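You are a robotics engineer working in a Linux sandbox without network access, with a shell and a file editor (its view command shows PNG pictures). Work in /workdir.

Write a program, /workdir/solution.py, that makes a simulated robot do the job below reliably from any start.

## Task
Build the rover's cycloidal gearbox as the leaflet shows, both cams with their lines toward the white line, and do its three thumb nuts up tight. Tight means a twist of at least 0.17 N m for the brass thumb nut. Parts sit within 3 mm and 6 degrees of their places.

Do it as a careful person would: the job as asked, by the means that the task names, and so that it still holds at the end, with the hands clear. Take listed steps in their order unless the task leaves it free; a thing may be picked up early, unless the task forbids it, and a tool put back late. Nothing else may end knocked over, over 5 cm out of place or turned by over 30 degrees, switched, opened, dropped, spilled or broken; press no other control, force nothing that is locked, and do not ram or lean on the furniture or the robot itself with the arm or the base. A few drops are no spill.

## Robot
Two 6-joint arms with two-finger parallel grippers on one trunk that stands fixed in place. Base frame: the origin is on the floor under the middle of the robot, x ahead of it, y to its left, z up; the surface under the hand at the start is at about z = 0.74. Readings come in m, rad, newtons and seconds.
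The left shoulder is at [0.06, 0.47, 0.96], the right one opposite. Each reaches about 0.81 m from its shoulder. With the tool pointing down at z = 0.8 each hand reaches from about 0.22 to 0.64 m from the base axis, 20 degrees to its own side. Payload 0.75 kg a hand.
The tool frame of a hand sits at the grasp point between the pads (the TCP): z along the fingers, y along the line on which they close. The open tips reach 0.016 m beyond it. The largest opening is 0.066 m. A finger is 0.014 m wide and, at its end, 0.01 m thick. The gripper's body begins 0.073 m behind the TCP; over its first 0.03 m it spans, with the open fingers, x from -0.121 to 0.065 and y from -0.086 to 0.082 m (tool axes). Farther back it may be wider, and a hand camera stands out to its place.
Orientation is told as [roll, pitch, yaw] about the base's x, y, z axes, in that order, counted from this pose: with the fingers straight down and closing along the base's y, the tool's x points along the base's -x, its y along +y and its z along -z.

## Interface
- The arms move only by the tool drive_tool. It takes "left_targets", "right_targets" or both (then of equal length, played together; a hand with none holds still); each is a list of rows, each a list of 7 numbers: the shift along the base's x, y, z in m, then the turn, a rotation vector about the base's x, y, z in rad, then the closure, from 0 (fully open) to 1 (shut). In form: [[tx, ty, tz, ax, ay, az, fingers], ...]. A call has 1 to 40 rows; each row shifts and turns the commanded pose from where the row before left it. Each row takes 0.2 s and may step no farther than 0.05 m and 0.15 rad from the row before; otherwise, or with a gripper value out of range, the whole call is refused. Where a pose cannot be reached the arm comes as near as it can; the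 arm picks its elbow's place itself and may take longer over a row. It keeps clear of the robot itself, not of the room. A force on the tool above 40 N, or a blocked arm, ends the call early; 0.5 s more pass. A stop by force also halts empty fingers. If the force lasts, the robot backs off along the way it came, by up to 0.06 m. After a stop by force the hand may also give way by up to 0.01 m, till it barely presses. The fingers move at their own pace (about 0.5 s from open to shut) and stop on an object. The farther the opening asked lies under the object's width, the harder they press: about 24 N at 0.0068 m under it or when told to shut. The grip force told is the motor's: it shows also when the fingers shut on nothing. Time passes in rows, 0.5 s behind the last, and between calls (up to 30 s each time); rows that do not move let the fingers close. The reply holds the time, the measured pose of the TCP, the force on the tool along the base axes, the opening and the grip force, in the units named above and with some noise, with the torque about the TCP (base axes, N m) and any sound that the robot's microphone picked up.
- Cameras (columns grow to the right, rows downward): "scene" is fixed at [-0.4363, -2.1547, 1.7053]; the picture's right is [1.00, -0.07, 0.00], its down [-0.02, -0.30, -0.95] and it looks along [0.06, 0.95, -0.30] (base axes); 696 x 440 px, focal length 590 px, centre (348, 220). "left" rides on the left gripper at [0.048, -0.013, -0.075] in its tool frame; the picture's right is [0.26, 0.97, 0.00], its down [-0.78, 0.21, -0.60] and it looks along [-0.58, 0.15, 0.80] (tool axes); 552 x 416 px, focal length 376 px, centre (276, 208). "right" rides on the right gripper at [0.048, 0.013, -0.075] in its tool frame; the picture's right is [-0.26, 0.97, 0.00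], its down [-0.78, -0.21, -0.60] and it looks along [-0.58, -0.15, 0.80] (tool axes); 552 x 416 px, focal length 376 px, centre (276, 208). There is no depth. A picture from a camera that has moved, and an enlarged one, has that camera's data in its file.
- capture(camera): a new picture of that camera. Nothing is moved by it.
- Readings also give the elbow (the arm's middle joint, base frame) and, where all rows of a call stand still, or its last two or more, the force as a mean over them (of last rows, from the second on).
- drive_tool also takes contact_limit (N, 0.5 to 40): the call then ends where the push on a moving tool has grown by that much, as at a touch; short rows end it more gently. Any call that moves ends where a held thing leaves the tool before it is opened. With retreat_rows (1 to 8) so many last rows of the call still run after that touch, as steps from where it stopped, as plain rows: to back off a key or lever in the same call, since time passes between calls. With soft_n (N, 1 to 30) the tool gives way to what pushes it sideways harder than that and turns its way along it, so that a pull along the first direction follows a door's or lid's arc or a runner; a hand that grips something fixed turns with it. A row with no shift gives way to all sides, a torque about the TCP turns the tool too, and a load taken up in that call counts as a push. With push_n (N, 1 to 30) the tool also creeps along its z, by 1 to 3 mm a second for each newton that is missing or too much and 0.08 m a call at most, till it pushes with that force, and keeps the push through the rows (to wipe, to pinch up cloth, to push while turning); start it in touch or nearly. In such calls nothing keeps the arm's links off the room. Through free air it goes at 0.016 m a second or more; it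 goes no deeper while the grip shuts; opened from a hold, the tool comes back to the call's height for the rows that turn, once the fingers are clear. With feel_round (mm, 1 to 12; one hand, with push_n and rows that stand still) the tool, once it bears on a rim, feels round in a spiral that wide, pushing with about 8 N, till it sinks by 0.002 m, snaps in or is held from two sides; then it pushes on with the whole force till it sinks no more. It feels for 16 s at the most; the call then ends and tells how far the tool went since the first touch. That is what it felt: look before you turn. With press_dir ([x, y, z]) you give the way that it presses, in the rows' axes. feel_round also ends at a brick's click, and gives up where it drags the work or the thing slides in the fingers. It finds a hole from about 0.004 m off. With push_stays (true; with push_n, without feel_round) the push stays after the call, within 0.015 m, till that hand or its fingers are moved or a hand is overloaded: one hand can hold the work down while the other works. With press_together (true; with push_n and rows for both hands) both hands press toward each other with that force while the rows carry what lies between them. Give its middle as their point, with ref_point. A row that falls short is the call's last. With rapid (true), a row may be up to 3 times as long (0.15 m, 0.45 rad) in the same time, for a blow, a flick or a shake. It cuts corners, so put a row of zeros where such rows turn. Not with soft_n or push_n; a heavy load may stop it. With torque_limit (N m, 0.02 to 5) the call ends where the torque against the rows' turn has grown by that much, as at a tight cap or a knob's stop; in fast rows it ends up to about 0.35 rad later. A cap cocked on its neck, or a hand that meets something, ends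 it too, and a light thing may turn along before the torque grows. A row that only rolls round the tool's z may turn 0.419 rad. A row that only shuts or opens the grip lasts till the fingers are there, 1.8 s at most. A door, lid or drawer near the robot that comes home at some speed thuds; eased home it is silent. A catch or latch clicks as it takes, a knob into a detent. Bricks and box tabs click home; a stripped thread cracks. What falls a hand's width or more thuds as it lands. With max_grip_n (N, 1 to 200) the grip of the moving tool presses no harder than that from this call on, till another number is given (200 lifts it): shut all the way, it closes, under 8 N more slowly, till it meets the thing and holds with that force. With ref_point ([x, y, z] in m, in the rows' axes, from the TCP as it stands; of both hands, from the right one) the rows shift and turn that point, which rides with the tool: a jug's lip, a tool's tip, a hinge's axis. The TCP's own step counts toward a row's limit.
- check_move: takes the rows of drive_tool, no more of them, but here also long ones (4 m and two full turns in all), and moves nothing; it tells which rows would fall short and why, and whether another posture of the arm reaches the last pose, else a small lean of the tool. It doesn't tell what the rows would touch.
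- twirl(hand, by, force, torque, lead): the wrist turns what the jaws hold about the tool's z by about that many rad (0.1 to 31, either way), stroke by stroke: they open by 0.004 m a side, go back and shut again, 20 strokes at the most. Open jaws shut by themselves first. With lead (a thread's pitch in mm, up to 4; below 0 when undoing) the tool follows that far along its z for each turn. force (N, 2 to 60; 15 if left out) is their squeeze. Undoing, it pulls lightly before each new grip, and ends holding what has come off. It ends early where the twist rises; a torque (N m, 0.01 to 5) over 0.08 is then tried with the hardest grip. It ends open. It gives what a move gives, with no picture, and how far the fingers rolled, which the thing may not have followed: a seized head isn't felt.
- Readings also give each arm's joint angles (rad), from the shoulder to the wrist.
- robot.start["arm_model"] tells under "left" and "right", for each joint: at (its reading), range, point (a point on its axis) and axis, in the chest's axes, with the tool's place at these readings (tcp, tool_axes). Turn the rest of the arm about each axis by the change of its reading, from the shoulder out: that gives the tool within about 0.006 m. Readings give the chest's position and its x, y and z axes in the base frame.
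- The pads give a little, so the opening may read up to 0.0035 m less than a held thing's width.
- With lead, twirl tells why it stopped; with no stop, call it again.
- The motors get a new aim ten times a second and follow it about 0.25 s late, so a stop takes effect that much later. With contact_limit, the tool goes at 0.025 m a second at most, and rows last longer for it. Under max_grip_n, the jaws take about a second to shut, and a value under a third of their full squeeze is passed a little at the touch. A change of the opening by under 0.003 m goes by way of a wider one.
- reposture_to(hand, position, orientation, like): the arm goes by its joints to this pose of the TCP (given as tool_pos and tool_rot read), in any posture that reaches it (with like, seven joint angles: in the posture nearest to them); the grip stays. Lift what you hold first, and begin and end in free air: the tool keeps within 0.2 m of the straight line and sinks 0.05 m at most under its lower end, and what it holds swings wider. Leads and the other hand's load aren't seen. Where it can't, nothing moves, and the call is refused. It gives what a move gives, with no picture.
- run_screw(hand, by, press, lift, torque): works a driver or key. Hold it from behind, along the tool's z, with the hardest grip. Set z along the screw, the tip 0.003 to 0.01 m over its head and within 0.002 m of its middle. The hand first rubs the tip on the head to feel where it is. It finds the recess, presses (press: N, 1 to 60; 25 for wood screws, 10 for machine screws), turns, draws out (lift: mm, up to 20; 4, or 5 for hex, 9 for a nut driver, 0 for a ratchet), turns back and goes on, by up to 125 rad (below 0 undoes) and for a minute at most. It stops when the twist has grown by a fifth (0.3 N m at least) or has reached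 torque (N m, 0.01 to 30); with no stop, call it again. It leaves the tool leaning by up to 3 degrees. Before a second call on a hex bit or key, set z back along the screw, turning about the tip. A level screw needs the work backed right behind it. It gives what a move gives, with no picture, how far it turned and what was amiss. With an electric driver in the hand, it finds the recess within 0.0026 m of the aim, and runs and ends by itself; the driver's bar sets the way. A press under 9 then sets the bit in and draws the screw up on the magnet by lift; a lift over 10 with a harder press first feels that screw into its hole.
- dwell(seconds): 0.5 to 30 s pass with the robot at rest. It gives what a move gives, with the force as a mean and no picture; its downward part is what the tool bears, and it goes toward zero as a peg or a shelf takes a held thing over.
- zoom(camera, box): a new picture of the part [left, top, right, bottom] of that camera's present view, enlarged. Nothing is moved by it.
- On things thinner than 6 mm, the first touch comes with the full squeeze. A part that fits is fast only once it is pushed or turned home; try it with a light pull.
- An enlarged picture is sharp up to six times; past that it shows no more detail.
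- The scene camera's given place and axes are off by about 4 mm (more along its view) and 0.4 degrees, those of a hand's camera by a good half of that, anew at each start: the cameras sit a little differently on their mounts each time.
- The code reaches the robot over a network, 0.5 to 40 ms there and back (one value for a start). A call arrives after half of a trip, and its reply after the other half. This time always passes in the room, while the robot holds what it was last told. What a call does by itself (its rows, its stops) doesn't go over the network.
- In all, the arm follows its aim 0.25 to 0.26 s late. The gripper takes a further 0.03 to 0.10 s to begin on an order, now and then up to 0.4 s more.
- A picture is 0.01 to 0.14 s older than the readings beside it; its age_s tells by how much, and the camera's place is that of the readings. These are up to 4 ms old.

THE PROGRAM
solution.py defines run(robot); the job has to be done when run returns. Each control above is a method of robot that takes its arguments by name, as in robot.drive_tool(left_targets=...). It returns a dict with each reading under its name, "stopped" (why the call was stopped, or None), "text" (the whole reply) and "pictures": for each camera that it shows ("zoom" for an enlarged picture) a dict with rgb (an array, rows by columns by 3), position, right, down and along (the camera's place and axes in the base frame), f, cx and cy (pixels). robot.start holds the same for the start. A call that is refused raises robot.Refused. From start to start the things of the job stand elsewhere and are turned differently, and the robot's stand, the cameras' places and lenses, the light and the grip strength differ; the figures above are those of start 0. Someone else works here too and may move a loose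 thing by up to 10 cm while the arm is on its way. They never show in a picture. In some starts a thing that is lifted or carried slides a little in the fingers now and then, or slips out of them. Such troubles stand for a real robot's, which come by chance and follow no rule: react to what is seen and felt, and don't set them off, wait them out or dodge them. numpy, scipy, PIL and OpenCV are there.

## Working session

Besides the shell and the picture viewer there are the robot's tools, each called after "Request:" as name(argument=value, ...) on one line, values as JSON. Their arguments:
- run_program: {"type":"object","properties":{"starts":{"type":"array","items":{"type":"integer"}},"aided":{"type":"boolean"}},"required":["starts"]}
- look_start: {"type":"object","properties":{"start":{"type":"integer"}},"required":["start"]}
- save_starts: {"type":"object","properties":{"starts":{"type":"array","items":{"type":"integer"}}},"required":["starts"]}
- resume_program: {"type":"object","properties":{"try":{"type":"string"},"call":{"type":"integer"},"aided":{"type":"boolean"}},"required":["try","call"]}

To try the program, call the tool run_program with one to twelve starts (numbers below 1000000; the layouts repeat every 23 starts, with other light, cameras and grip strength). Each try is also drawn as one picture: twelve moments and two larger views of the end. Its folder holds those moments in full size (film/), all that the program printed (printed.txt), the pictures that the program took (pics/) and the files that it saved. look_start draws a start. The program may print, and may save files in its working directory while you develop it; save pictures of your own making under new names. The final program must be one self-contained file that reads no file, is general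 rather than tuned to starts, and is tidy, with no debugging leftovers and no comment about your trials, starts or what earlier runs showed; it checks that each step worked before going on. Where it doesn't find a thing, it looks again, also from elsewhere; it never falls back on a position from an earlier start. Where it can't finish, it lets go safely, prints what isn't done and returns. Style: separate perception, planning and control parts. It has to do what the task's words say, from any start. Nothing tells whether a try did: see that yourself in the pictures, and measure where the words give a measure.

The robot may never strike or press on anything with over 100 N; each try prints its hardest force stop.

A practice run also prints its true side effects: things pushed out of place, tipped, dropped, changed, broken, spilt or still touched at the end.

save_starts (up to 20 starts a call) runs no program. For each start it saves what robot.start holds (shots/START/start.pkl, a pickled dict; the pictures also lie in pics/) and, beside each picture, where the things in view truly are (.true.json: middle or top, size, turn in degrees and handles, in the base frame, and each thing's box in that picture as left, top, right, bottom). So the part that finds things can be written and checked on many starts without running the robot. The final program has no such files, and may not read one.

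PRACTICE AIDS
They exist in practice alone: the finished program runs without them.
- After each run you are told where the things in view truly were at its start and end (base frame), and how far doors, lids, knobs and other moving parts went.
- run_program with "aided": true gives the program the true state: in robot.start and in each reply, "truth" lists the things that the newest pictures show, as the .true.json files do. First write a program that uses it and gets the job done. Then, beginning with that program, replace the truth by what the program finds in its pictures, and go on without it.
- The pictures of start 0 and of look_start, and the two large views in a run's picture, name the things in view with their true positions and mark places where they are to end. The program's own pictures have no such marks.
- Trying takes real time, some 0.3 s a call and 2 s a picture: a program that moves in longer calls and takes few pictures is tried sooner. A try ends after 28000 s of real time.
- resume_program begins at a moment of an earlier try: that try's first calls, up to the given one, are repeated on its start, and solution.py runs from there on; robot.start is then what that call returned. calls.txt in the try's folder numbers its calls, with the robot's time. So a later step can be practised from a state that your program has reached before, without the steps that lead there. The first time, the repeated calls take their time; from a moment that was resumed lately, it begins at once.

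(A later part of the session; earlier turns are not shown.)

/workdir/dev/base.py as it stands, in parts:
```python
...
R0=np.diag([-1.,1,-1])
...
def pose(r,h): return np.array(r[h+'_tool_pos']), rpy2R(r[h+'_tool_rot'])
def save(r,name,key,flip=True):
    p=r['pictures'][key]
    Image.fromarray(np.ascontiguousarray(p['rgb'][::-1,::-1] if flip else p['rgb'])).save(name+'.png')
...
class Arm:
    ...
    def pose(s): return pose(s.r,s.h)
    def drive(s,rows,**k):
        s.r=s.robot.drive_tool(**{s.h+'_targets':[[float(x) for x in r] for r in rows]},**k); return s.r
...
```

View /workdir/pics/b0.png

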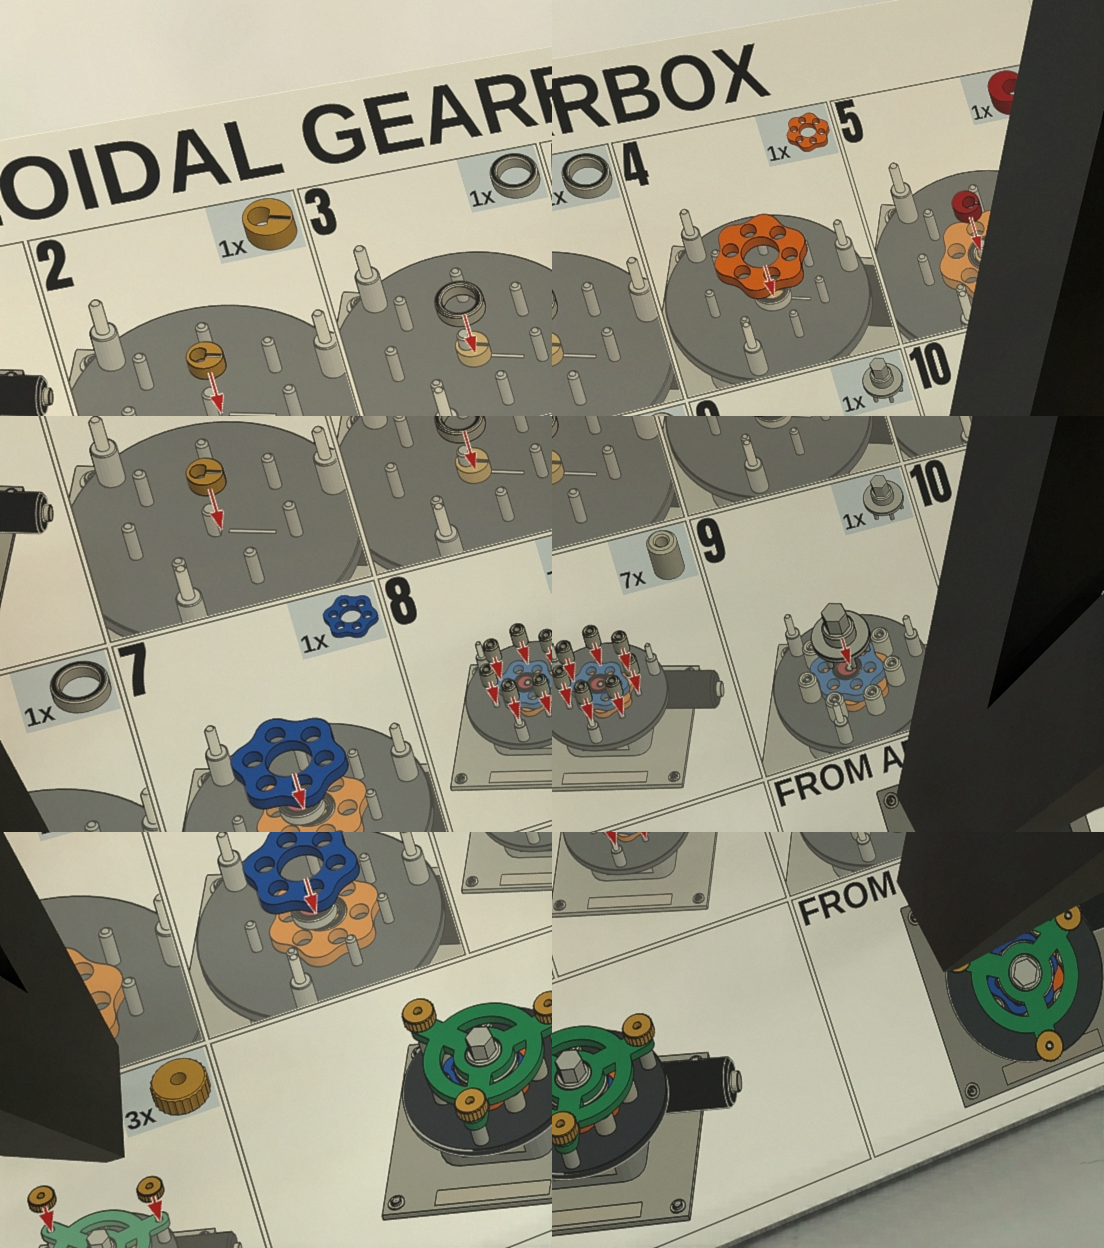

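View /workdir/pics/b1.png

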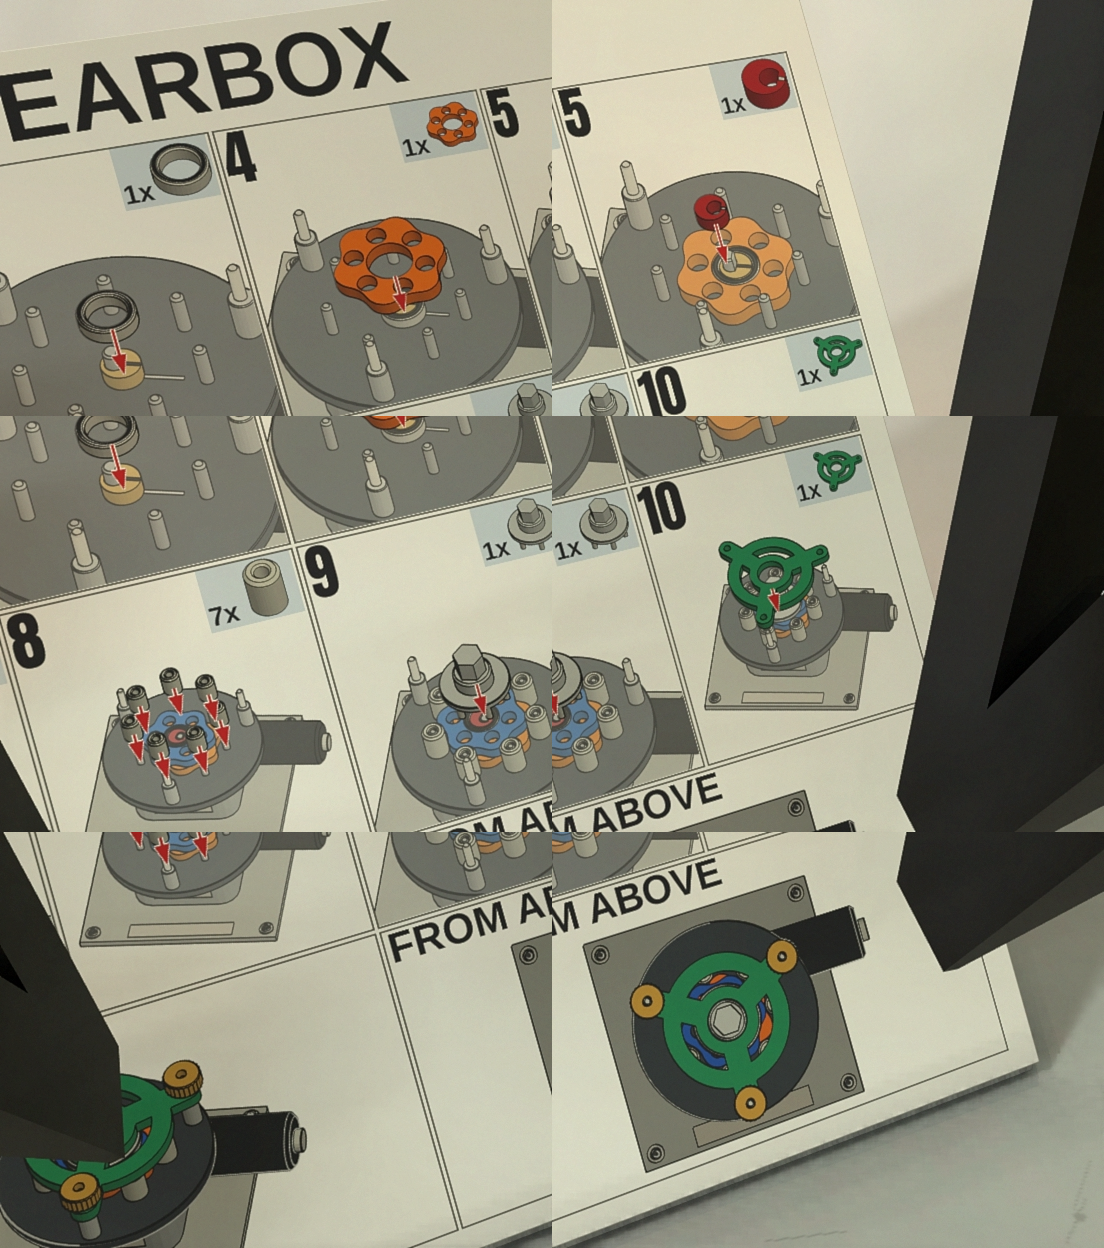

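```bash
cd /workdir; cat > dev/layouts.py <<'EOF'
import pickle, json, numpy as np
from PIL import Image, ImageDraw
o=Image.new('RGB',(4*330,3*400),'white'); dr=ImageDraw.Draw(o)
col={'ball bearing':'gray','orange lobed disc':'orange','red cam':'red','gold cam':'gold','blue lobed disc':'blue','white roller':'black','output hub':'purple','green gearbox cover':'green','brass thumb nut':'brown'}
for s in range(12):
    th={}
    for c in ('scene','left','right'):
        for t in json.load(open(f'shots/{s}/pics/000_{c}.true.json'))['things']: th[(t['name'],tuple(t['centre']))]=t
    print(s,len(th),[ (k,t['size'],t['yaw']) for k,t in th.items() if k[0] not in col])
    d=pickle.load(open(f'shots/{s}/start.pkl','rb'))
    print('   ',d['left_tool_pos'],d['right_tool_pos'],d['chest position'],d['arm_model']['left']['point'][1], d['pictures']['left']['f'],d['pictures']['right']['f'], sorted({t['foot_top_z'][0] for t in th.values()}))
    ox,oy=(s%4)*330,(s//4)*400
    P=lambda x,y:(ox+165-y*300,oy+330-x*300)
    dr.text((ox+5,oy+5),str(s),fill='black')
    for sy in(-.47,.47):
        c=P(.06,sy); dr.ellipse([c[0]-181,c[1]-181,c[0]+181,c[1]+181],outline='lightblue')
    for k,t in th.items():
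        c=P(*t['centre'][:2]); r=t['size'][0]*150
        dr.ellipse([c[0]-r,c[1]-r,c[0]+r,c[1]+r],outline=col.get(k[0],'cyan'),width=2)
o.save('pics/a.png')
o=Image.new('RGB',(4*368,6*277))
for s in range(12):
    d=pickle.load(open(f'shots/{s}/start.pkl','rb'))
    for j,c in enumerate(('left','right')):
        o.paste(Image.fromarray(np.ascontiguousarray(d['pictures'][c]['rgb'][::-1,::-1])).resize((368,277)),((s%2*2+j)*368,(s//2)*277))
o.save('pics/b.png')
EOF
python3 dev/layouts.py
```

```text
0 16 []
    [0.351, 0.2279, 1.0763] [0.283, -0.0534, 1.0387] [0.0, 0.0001, 0.96] [0.06, 0.47, 0.0] 375.9 375.9 [0.74]
1 16 []
    [0.3145, 0.163, 1.1025] [0.2789, -0.073, 1.0548] [0.0, -0.0002, 0.96] [0.06, 0.47, 0.0] 375.9 375.9 [0.74]
2 16 []
    [0.2815, 0.0677, 1.0574] [0.3225, -0.1434, 1.0395] [-0.0001, 0.0001, 0.96] [0.06, 0.47, 0.0] 375.9 375.9 [0.74]
3 16 []
    [0.3344, 0.1154, 1.0336] [0.3021, -0.184, 1.0796] [-0.0, 0.0, 0.9601] [0.06, 0.47, 0.0] 375.9 375.9 [0.74]
4 16 []
    [0.3533, 0.2231, 1.0435] [0.3392, -0.094, 0.9907] [-0.0001, 0.0001, 0.9599] [0.06, 0.47, 0.0] 375.9 375.9 [0.74]
5 14 [(('gearbox leaflet', (0.766, -0.061, 0.873)), [0.42, 0.193, 0.265], -83.0)]
    [0.4453, 0.3846, 1.019] [0.3509, -0.0071, 0.9889] [-0.0001, -0.0002, 0.9599] [0.06, 0.47, 0.0] 375.9 375.9 [0.74]
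6 15 [(('gearbox leaflet', (0.696, -0.005, 0.873)), [0.42, 0.193, 0.265], -94.0)]
    [0.2557, 0.3756, 1.1137] [0.2861, 0.0129, 0.9888] [-0.0002, 0.0, 0.96] [0.06, 0.47, 0.0] 375.9 375.9 [0.74]
7 16 []
    [0.3399, 0.0952, 0.9909] [0.2667, -0.1127, 1.082] [0.0001, 0.0002, 0.9601] [0.06, 0.47, 0.0] 375.9 375.9 [0.74]
8 16 []
    [0.3366, 0.1064, 1.0221] [0.3032, -0.1818, 1.0885] [0.0001, 0.0001, 0.96] [0.06, 0.47, 0.0] 375.9 375.9 [0.74]
9 16 []
    [0.3251, 0.3203, 1.122] [0.3507, -0.0127, 0.9889] [0.0001, 0.0001, 0.96] [0.06, 0.47, 0.0] 375.9 375.9 [0.74]
10 16 []
    [0.3621, 0.2614, 1.0539] [0.285, -0.0407, 1.0555] [-0.0001, -0.0001, 0.9601] [0.06, 0.47, 0.0] 375.9 375.9 [0.74]
11 15 []
    [0.3209, 0.3086, 1.0374] [0.351, 0.0019, 0.9885] [0.0002, -0.0002, 0.9599] [0.06, 0.47, 0.0] 375.9 375.9 [0.74]
```

View /workdir/pics/a.png

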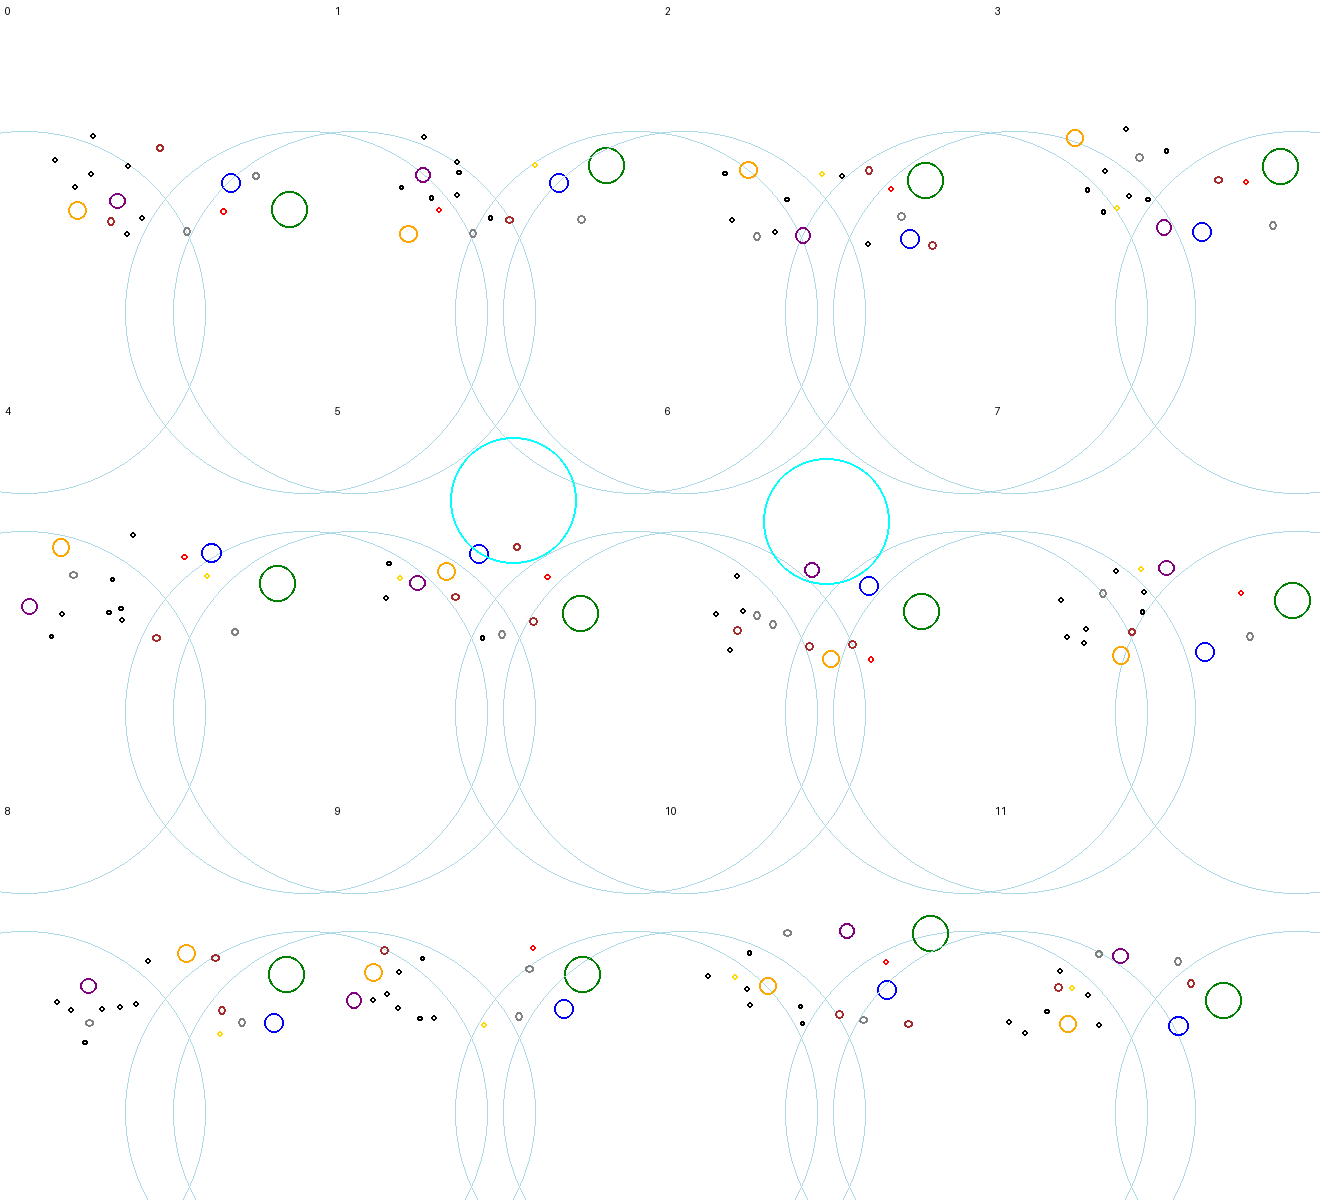

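View /workdir/pics/b.png

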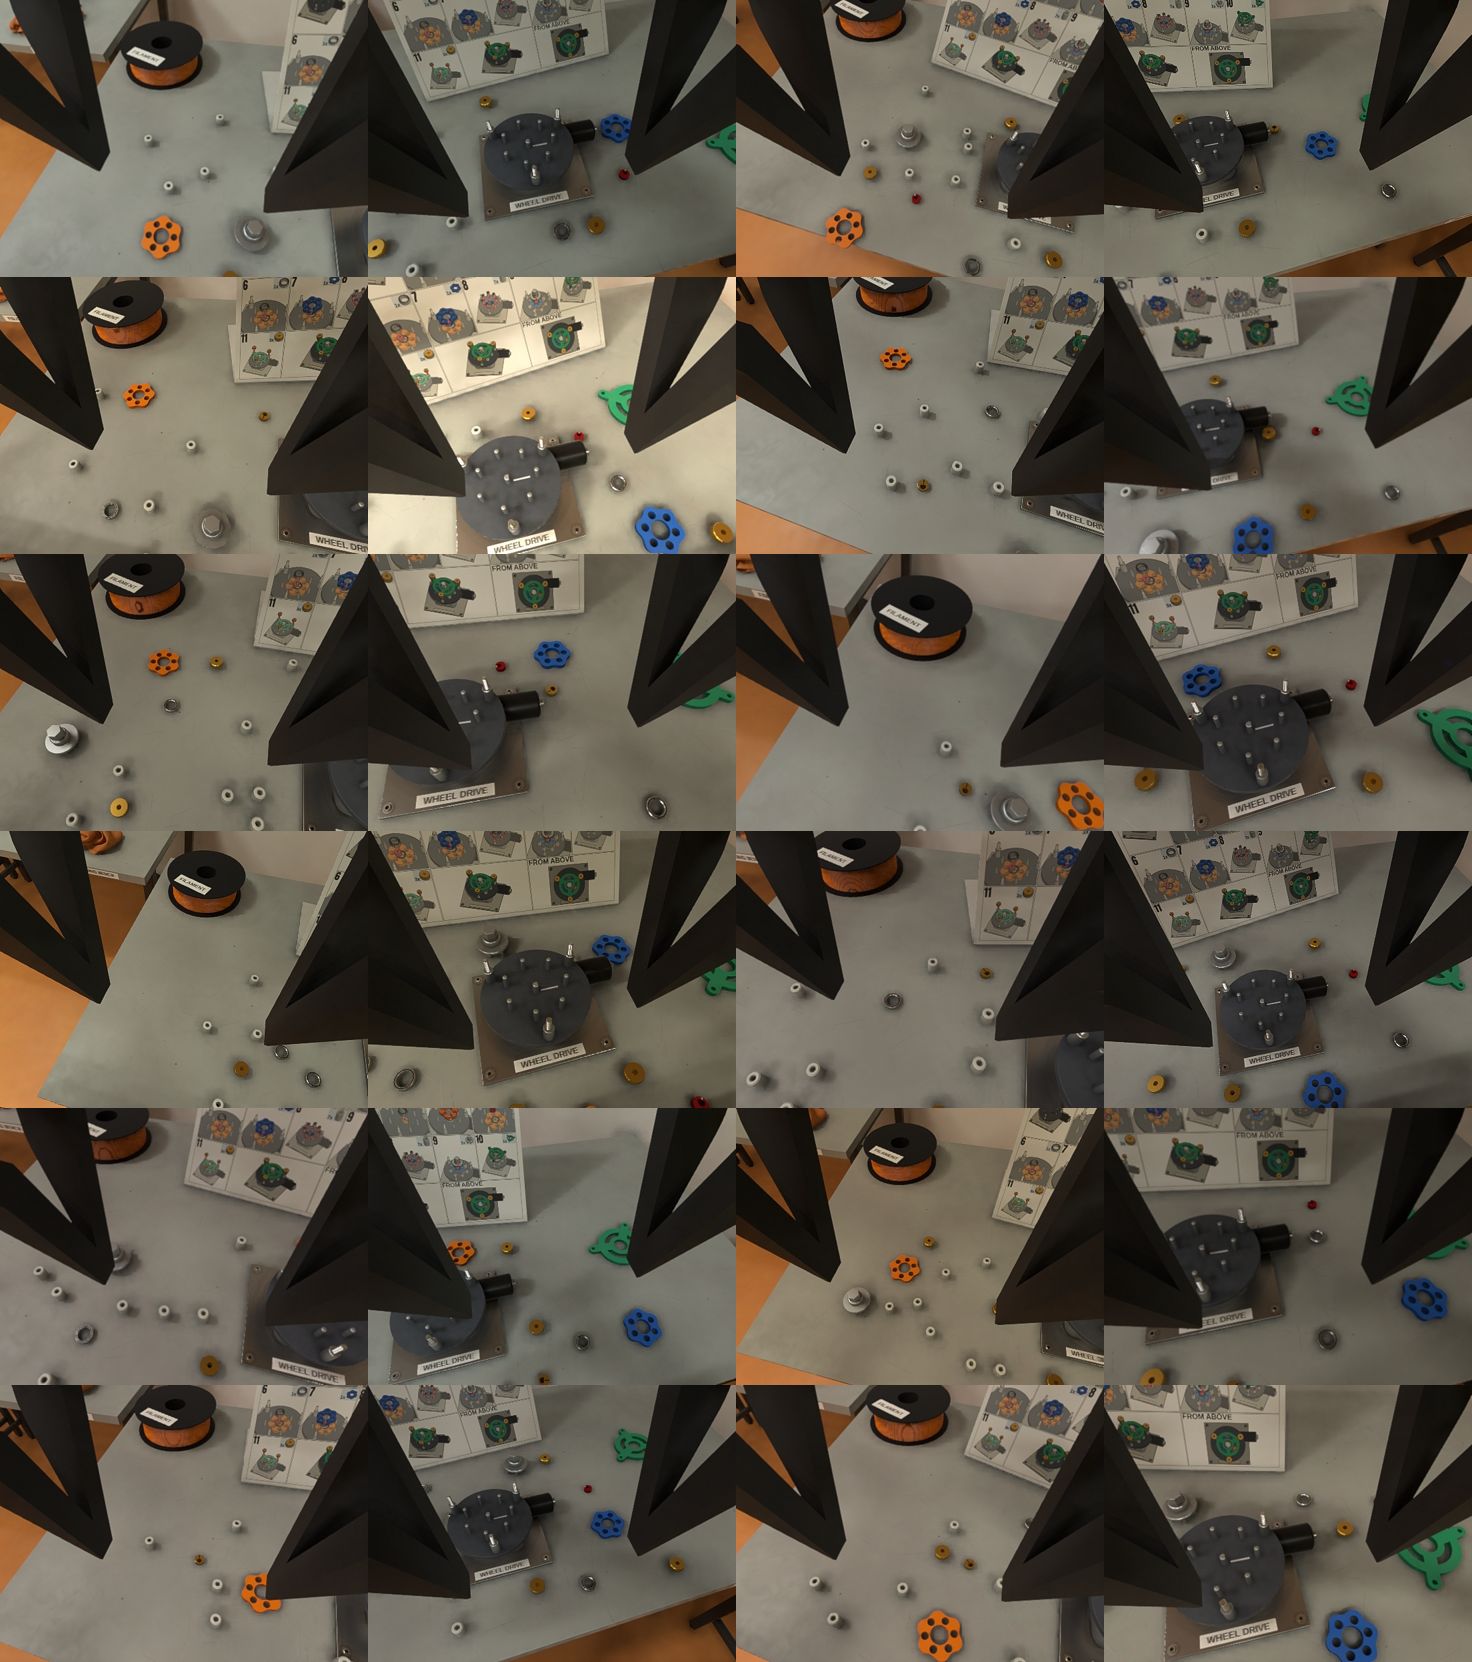

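```bash
cd /workdir; cat dev/base.py > solution.py; cat >> solution.py <<'EOF'
def run(robot):
    a=Arm(robot,'right')
    log=[]
    def mv(d,rv=(0,0,0),n=1,still=0):
        rows=[list(np.array(d)/n)+list(np.array(rv)/n)+[0]]*n+[[0]*7]*still
        r=a.drive(rows)
        log.append((np.array(d),np.array(rv),{k:v for k,v in r.items() if k!='pictures'}))
    log.append((np.zeros(3),np.zeros(3),{k:v for k,v in robot.start.items() if k!='pictures'}))
    R=Rot.from_euler('z',0.8).as_matrix()@Rot.from_euler('y',-0.35).as_matrix()@R0
    p0,Rs=a.pose()
    mv(np.array([0.47,-0.05,0.92])-p0,Rot.from_matrix(R@R0.T).as_rotvec(),n=10,still=2)
    e=np.eye(3)
    u=np.array([np.cos(.8),np.sin(.8),0]); v=np.array([-u[1],u[0],0])
    for ax in (v,e[2],u):
        for s,n in ((1,10),(-1,20),(1,10)):
            for i in range(n): mv(s*0.0015*ax)
    for s,n in ((1,6),(-1,12),(1,6)):
        for i in range(n): mv([0,0,0],s*0.01*e[2])
    for k in range(3):
        for ax in (v,e[2],u):
            mv(0.03*ax,n=2,still=1); mv(-0.03*ax,n=2,still=1)
    for i in range(3):
        r=robot.dwell(seconds=5); log.append((np.zeros(3),np.zeros(3),{k:v for k,v in r.items() if k!='pictures'}))
    print(r['text'])
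    print(robot.check_move(right_targets=[[0.1,0.1,0,0,0,0,0]]))
    pickle.dump(log,open('log.pkl','wb'))
EOF
```

```text
(no output)
```

Request:
run_program(starts=[0])

```text
start 0: the program ran to its end; ended at 144 s after 167 calls; force stops 0; side effects: none; picture: runs/005_start0/film.png
truly, at the start (base frame, m): ball bearing middle [0.329, -0.073, 0.744], turned 72.0 degrees; orange lobed disc middle [0.398, 0.292, 0.744], turned 38.0 degrees; red cam middle [0.395, -0.195, 0.744], turned -34.0 degrees; ball bearing middle [0.514, -0.304, 0.744], turned -61.0 degrees; blue lobed disc middle [0.49, -0.219, 0.744], turned 167.0 degrees; white roller middle [0.478, 0.301, 0.751], turned 126.0 degrees; white roller middle [0.567, 0.367, 0.751], turned 75.0 degrees; white roller middle [0.519, 0.246, 0.751], turned -129.0 degrees; white roller middle [0.321, 0.126, 0.751], turned 136.0 degrees; white roller middle [0.548, 0.123, 0.751], turned -97.0 degrees; white roller middle [0.648, 0.239, 0.751], turned 3.0 degrees; white roller middle [0.373, 0.077, 0.751], turned -170.0 degrees; output hub middle [0.431, 0.158, 0.763], turned -77.0 degrees; green gearbox cover middle [0.402, -0.416, 0.744], turned 160.0 degrees; brass thumb nut middle [0.607, 0.016, 0.748], turned -168.0 degrees; brass thumb nut middle [0.362, 0.18, 0.748], turned 2.0 degrees
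truly, at the end (base frame, m): orange lobed disc middle [0.398, 0.292, 0.744], turned 38.0 degrees; ball bearing middle [0.514, -0.304, 0.744], turned -61.0 degrees; blue lobed disc middle [0.49, -0.219, 0.744], turned 167.0 degrees; white roller middle [0.478, 0.301, 0.751], turned 126.0 degrees; white roller middle [0.567, 0.367, 0.751], turned 75.0 degrees; white roller middle [0.519, 0.246, 0.751], turned -129.0 degrees; white roller middle [0.548, 0.123, 0.751], turned -97.0 degrees; white roller middle [0.648, 0.239, 0.751], turned 3.0 degrees; output hub middle [0.431, 0.158, 0.763], turned -77.0 degrees; green gearbox cover middle [0.402, -0.416, 0.744], turned 160.0 degrees; brass thumb nut middle [0.607, 0.016, 0.748], turned -168.0 degrees; brass thumb nut middle [0.362, 0.18, 0.748], turned 2.0 degrees; brass thumb nut middle [0.325, -0.122, 0.748], turned -126.0 degrees; gearbox leaflet middle [0.768, -0.059, 0.873], turned -81.0 degrees
time_s: 144.1
left_tool_pos: [0.3511, 0.2279, 1.0767]
left_tool_rot: [0.012, 0.016, -0.002]
left_force: [-0.8, -0.3, 0.1]
left_mean force: [-0.12, -0.15, 0.05]
left_wrist_torque: [0.04, 0.04, 0.06]
left_gripper_width: 0.0659
left_finger_force: 0.0
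left_joint angles: [0.693, 0.08, 0.0, 1.417, 0.002, 1.665, 0.691]
left_elbow: [0.1235, 0.4168, 1.2541]
right_tool_pos: [0.4677, -0.0526, 0.9093]
right_tool_rot: [-0.002, -0.315, 0.803]
right_force: [4.6, 6.2, -1.2]
right_mean force: [5.23, 5.66, -1.02]
right_wrist_torque: [-0.04, 0.01, -0.07]
right_gripper_width: 0.0659
right_finger_force: 0.1
right_joint angles: [0.796, 0.649, 0.0, 1.136, 0.002, 1.044, -0.007]
right_elbow: [0.22, -0.3062, 1.1615]
chest position: [0.0, 0.0001, 0.96]
chest axes: [[1.0, 0.0, 0.0], [0.0, 1.0, 0.0], [0.0, 0.0, 1.0]]
{'stopped': None, 'text': 'right hand would fall short: row 1 (row 1: the arm is stretched; short by 0.075 m and 0.0 rad; no clear posture reaches the last pose from here)', 'right hand would fall short': 'row 1 (row 1: the arm is stretched; short by 0.075 m and 0.0 rad; no clear posture reaches the last pose from here)', 'pictures': {}}
```

```bash
python3 -c "import matplotlib; print(matplotlib.__version__)"; pip list 2>/dev/null | head -30
```

```text
Traceback (most recent call last):
  File "<string>", line 1, in <module>
    import matplotlib; print(matplotlib.__version__)
    ^^^^^^^^^^^^^^^^^
ModuleNotFoundError: No module named 'matplotlib'
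```

```bash
cd /workdir; cat > dev/plot.py <<'EOF'
import numpy as np, cv2
COL=[(200,60,20),(20,20,220),(20,160,20),(160,20,160),(0,160,200),(90,90,90),(200,160,0)]
def plot(panels,fn,w=1100,h=170,cols=1):
    """panels: list of (title,[(x,y,style)...])"""
    rows=(len(panels)+cols-1)//cols; w//=cols
    im=np.full((h*rows,w*cols,3),255,np.uint8)
    for k,(t,ss) in enumerate(panels):
        ox,oy=(k%cols)*w,(k//cols)*h
        X=np.concatenate([np.asarray(s[0],float) for s in ss]);Y=np.concatenate([np.asarray(s[1],float) for s in ss])
        x0,x1,y0,y1=np.nanmin(X),np.nanmax(X)+1e-9,np.nanmin(Y),np.nanmax(Y)+1e-9
        P=lambda x,y:(int(ox+55+(x-x0)/(x1-x0)*(w-65)),int(oy+h-16-(y-y0)/(y1-y0)*(h-30)))
        for y in np.linspace(y0,y1,5):
            cv2.line(im,P(x0,y),P(x1,y),(225,225,225)); cv2.putText(im,'%.3g'%y,(ox+2,P(x0,y)[1]+4),0,.36,(0,0,0))
        for x in np.linspace(x0,x1,6): cv2.putText(im,'%.3g'%x,(P(x,y0)[0]-12,oy+h-3),0,.33,(0,0,0))
        for i,s in enumerate(ss):
            pts=[P(x,y) for x,y in zip(s[0],s[1]) if np.isfinite(y)]
            if len(s)<3:
                for a,b in zip(pts,pts[1:]): cv2.line(im,a,b,COL[i%7],1,cv2.LINE_AA)
            for a in pts: cv2.circle(im,a,1,COL[i%7],-1)
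        cv2.putText(im,t,(ox+60,oy+11),0,.42,(0,0,0))
    cv2.imwrite(fn,im)
EOF
cat > dev/kin0.py <<'EOF'
import numpy as np
from scipy.spatial.transform import Rotation as Rot
R0=np.diag([-1.,1,-1])
def rpy2R(r): return Rot.from_euler('xyz',r).as_matrix()@R0
J=[0,1,3,4,5,6]
class Kin:
    def __init__(s,m):
        s.at=np.array(m['at'])[J]; s.pt=np.array(m['point'])[J]+[0,0,.96]; s.ax=np.array(m['axis'])[J]; s.ax/=np.linalg.norm(s.ax,axis=1)[:,None]
        s.tcp=np.array(m['tcp'])+[0,0,.96]; s.R=Rot.from_matrix(np.array(m['tool_axes']).T).as_matrix()
    def fk(s,q):
        R=np.eye(3);t=np.zeros(3);A=[];P=[]
        for i in range(6):
            A.append(R@s.ax[i]);P.append(R@s.pt[i]+t)
            Ri=Rot.from_rotvec(s.ax[i]*(q[i]-s.at[i])).as_matrix()
            t=R@(s.pt[i]-Ri@s.pt[i])+t;R=R@Ri
        p=R@s.tcp+t;A=np.array(A);P=np.array(P)
        return p,R@s.R,np.vstack([np.cross(A,p-P).T,A.T])
    def ik(s,p,R,q):
        q=np.array(q,float)
        for i in range(50):
            p1,R1,Jm=s.fk(q); e=np.r_[p-p1,Rot.from_matrix(R@R1.T).as_rotvec()]
            if abs(e).max()<1e-8: break
            q+=np.clip(np.linalg.solve(Jm.T@Jm+1e-7*np.eye(6),Jm.T@e),-.2,.2)
        return q
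EOF
cat > dev/an1.py <<'EOF'
import pickle,sys; sys.path.insert(0,'dev')
from kin0 import *; from plot import plot
np.set_printoptions(precision=4,suppress=True,linewidth=160)
log=pickle.load(open('runs/005_start0/log.pkl','rb'))
k=Kin(log[0][2]['arm_model']['right'])
p=np.array(log[0][2]['right_tool_pos']);R=rpy2R(log[0][2]['right_tool_rot'])
QC=[];QM=[];QI=[];PC=[];PM=[];F=[]
for d,rv,r in log:
    p=p+d;R=Rot.from_rotvec(rv).as_matrix()@R
    q=np.array(r['right_joint angles'])[J]
    QC.append(k.ik(p,R,q));QM.append(q);QI.append(k.ik(np.array(r['right_tool_pos']),rpy2R(r['right_tool_rot']),q));PC.append(p);PM.append(r['right_tool_pos'])
    F.append(k.fk(q)[2].T@np.r_[r['right_force'],r['right_wrist_torque']])
QC,QM,QI,PC,PM,F=map(np.array,(QC,QM,QI,PC,PM,F))
print((QM-QI).mean(0),(QM-QI).std(0))
n=np.arange(1,len(QC))
plot([('q%d'%j,[(n,QC[1:,j]*1000),(n,QI[1:,j]*1000)]) for j in range(6)]+[('pos err',[(n,1000*(PM-PC)[1:,j]) for j in range(3)]),('tau',[(n,F[1:,j]) for j in range(3)])],'pics/a.png',h=150)
EOF
python3 dev/an1.py
```

```text
[ 0.      0.0001 -0.0002  0.0004 -0.      0.0001] [0.0006 0.0009 0.0014 0.0008 0.0013 0.0011]
```

View /workdir/pics/a.png

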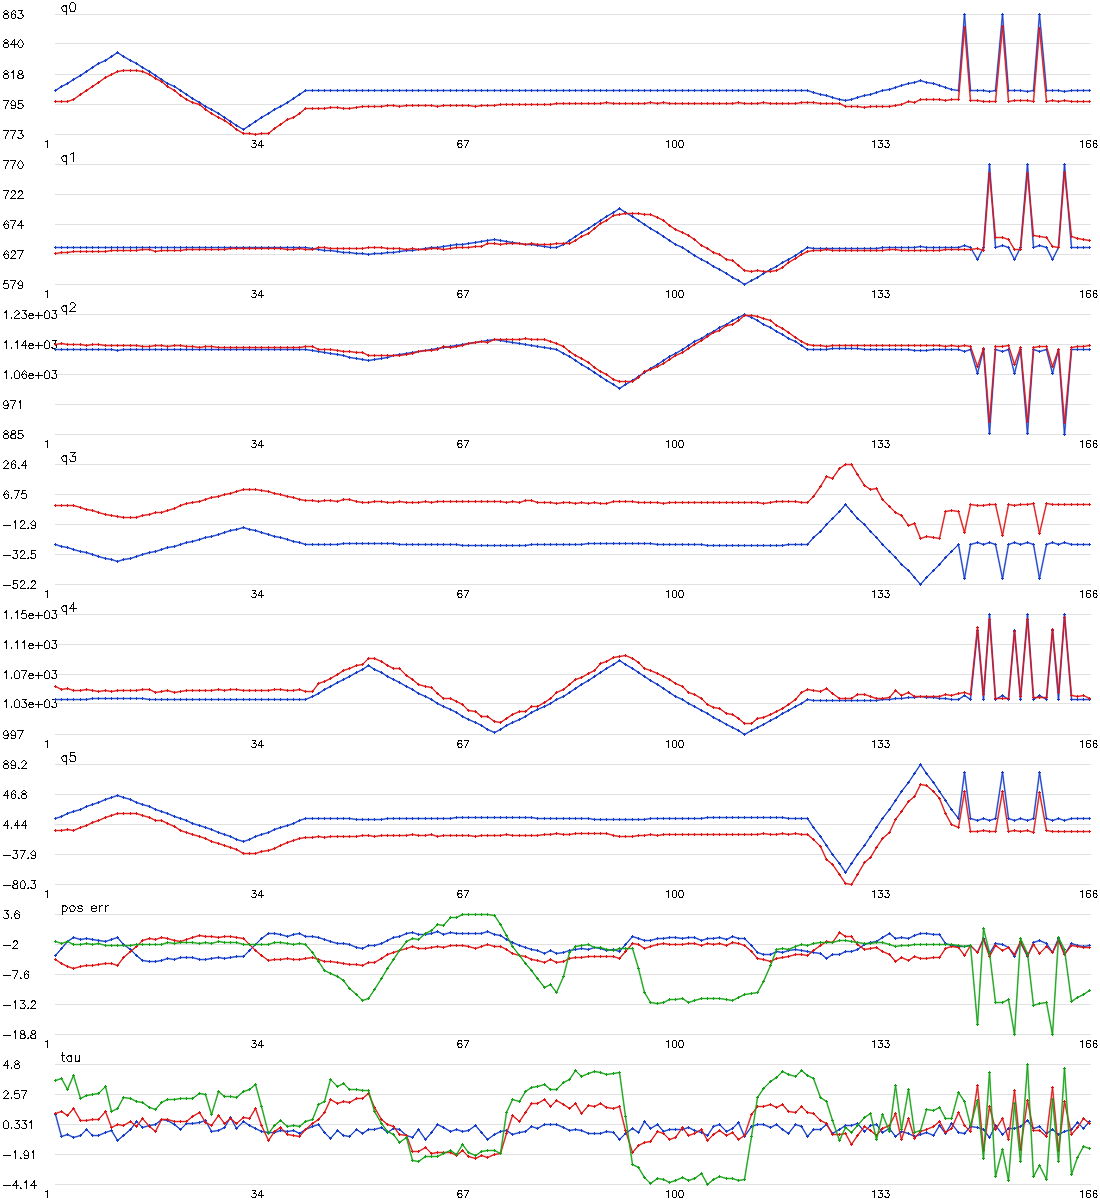

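```bash
cd /workdir; sed -i "s/;R=rpy2R(log\[0\]\[2\]\['right_tool_rot'\])/;R=R0/" dev/an1.py; cat >> dev/an1.py <<'EOF'
plot([('q%d: meas-cmd, dcmd'%j,[(n,(QI-QC)[1:,j]*1000),(n,np.clip(np.diff(QC[:,j])*1000,-8,8)*(n>1))]) for j in range(6)],'pics/a.png',h=170)
print(np.c_[QC,QI][[0,1,165,166]])
EOF
python3 dev/an1.py
```

```text
[ 0.      0.0001 -0.0002  0.0004 -0.      0.0001] [0.0006 0.0009 0.0014 0.0008 0.0013 0.0011]
[[ 1.0792  0.4081  1.0734  0.0008  1.6606  1.0784  1.0794  0.4284  1.0413  0.0004  1.696   1.0734]
 [ 0.7971  0.6286  1.1433  0.0012  1.0205 -0.0042  0.797   0.628   1.1422 -0.0008  1.0562 -0.0043]
 [ 0.7971  0.6286  1.1433  0.0012  1.0205 -0.0042  0.7973  0.6505  1.1352 -0.0003  1.0447 -0.0061]
 [ 0.7971  0.6286  1.1433  0.0012  1.0205 -0.0042  0.7972  0.648   1.1376 -0.0002  1.0418 -0.0063]]
```

View /workdir/pics/a.png

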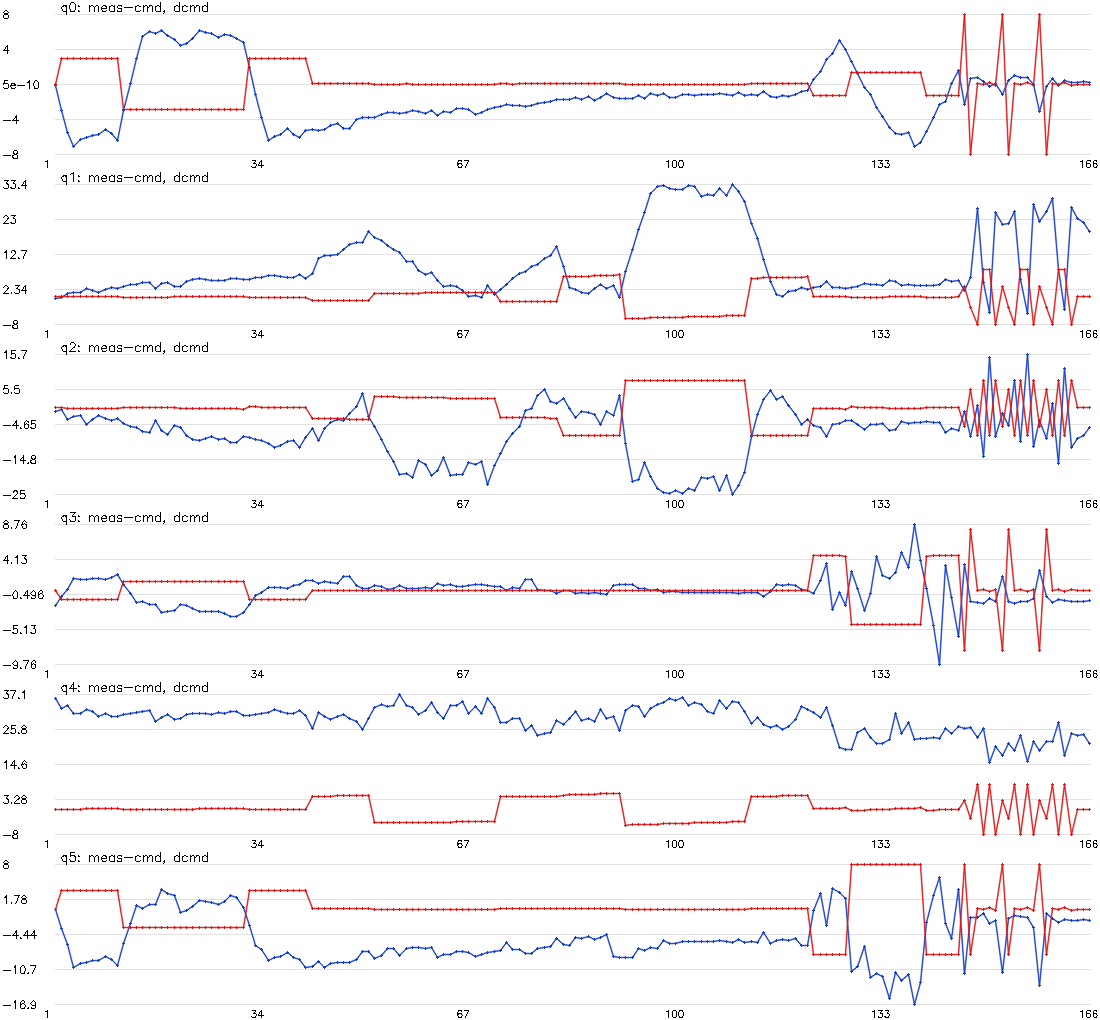

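```bash
cd /workdir; cat dev/kin0.py > dev/base2.py; cat >> dev/base2.py <<'EOF'
import pickle, time
from PIL import Image
def Rz(a): return Rot.from_euler('z',a).as_matrix()
def Ry(a): return Rot.from_euler('y',a).as_matrix()
def Rx(a): return Rot.from_euler('x',a).as_matrix()
def rv(R): return Rot.from_matrix(R).as_rotvec()
def strip(r): return {k:v for k,v in r.items() if k!='pictures'}
class Arm:
    def __init__(s,robot,h):
        s.robot=robot;s.h=h;s.r=robot.start;s.g=0.;s.kin=Kin(robot.start['arm_model'][h])
        s.p,s.R=s.pose(); s.sh=np.array([.06,.47 if h=='left' else -.47,.96]); s.log=[]
    def pose(s): return np.array(s.r[s.h+'_tool_pos']), rpy2R(s.r[s.h+'_tool_rot'])
    def q(s): return s.kin.ik(*s.pose(),np.array(s.r[s.h+'_joint angles'])[J])
    def sync(s,p,R):
        s.r=s.robot.reposture_to(hand=s.h,position=[float(x) for x in p],orientation=[float(x) for x in Rot.from_matrix(R@R0).as_euler('xyz')]); s.p,s.R=np.array(p,float),R
        s.log.append((s.p.copy(),s.R.copy(),strip(s.r)))
    def drive(s,rows,**k):
        s.r=s.robot.drive_tool(**{s.h+'_targets':[[float(x) for x in r] for r in rows]},**k)
        for r in rows: s.p=s.p+r[:3]; s.R=Rot.from_rotvec(r[3:6]).as_matrix()@s.R
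        s.log.append((s.p.copy(),s.R.copy(),strip(s.r)))
        if s.r['stopped']: print('STOP',s.r['stopped'])
        return s.r
    def goto(s,p,R,sp=.045,sr=.14,still=0,**k):
        d=np.array(p)-s.p;w=rv(R@s.R.T)
        n=int(max(1,np.ceil(np.linalg.norm(d)/sp),np.ceil(np.linalg.norm(w)/sr)))
        return s.drive([list(d/n)+list(w/n)+[s.g]]*n+[[0]*6+[s.g]]*still,**k)
    def az(s,p): return np.arctan2(p[1]-s.sh[1],p[0]-s.sh[0])
    def reach(s,p,R): return np.linalg.norm(np.array(p)-0.1997*R[:,2]-s.sh)
def proj(p,X):
    d=np.array(X)-p['position']; z=d@p['along']
    return np.array([p['cx']+p['f']*(d@p['right'])/z,p['cy']+p['f']*(d@p['down'])/z])
EOF
cat dev/base2.py > solution.py; cat >> solution.py <<'EOF'
def run(robot):
    rng=np.random.default_rng(0); out=[]
    arms={h:Arm(robot,h) for h in('left','right')}
    for h,sg in(('left',1),('right',-1)):
        a=arms[h]; a.sync([.3,sg*.3,1.05],R0)
    for h,sg in(('left',1),('right',-1)):
        a=arms[h]; n=0
        while n<22:
            p=np.array([rng.uniform(.28,.5),sg*rng.uniform(-.05,.33),rng.uniform(.93,1.03)])
            R=Rz(a.az(p))@Ry(-rng.uniform(-.25,.35))@Rz(-a.az(p))@Rz(-sg*rng.uniform(-.8,1.2))@R0
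            c=p+R@[.048,0,-.075]; d=R@[-.58,-.15*-sg,.8]; hit=c+d*(.74-c[2])/d[2]
            if a.reach(p,R)>.59 or not(.35<hit[0]<.6 and -.05<sg*hit[1]<.33): continue
            a.goto(p,R,still=1); r=robot.capture(camera=h); n+=1
            pic={k:v for k,v in r['pictures'][h].items() if k!='rgb'}
            out.append((h,a.q(),a.pose(),(a.p,a.R),pic,r['truth']))
        a.goto([.3,sg*.3,1.05],R0)
    pickle.dump((out,robot.start['arm_model'],{h:a.log for h,a in arms.items()}),open('log.pkl','wb'))
EOF
```

```text
(no output)
```

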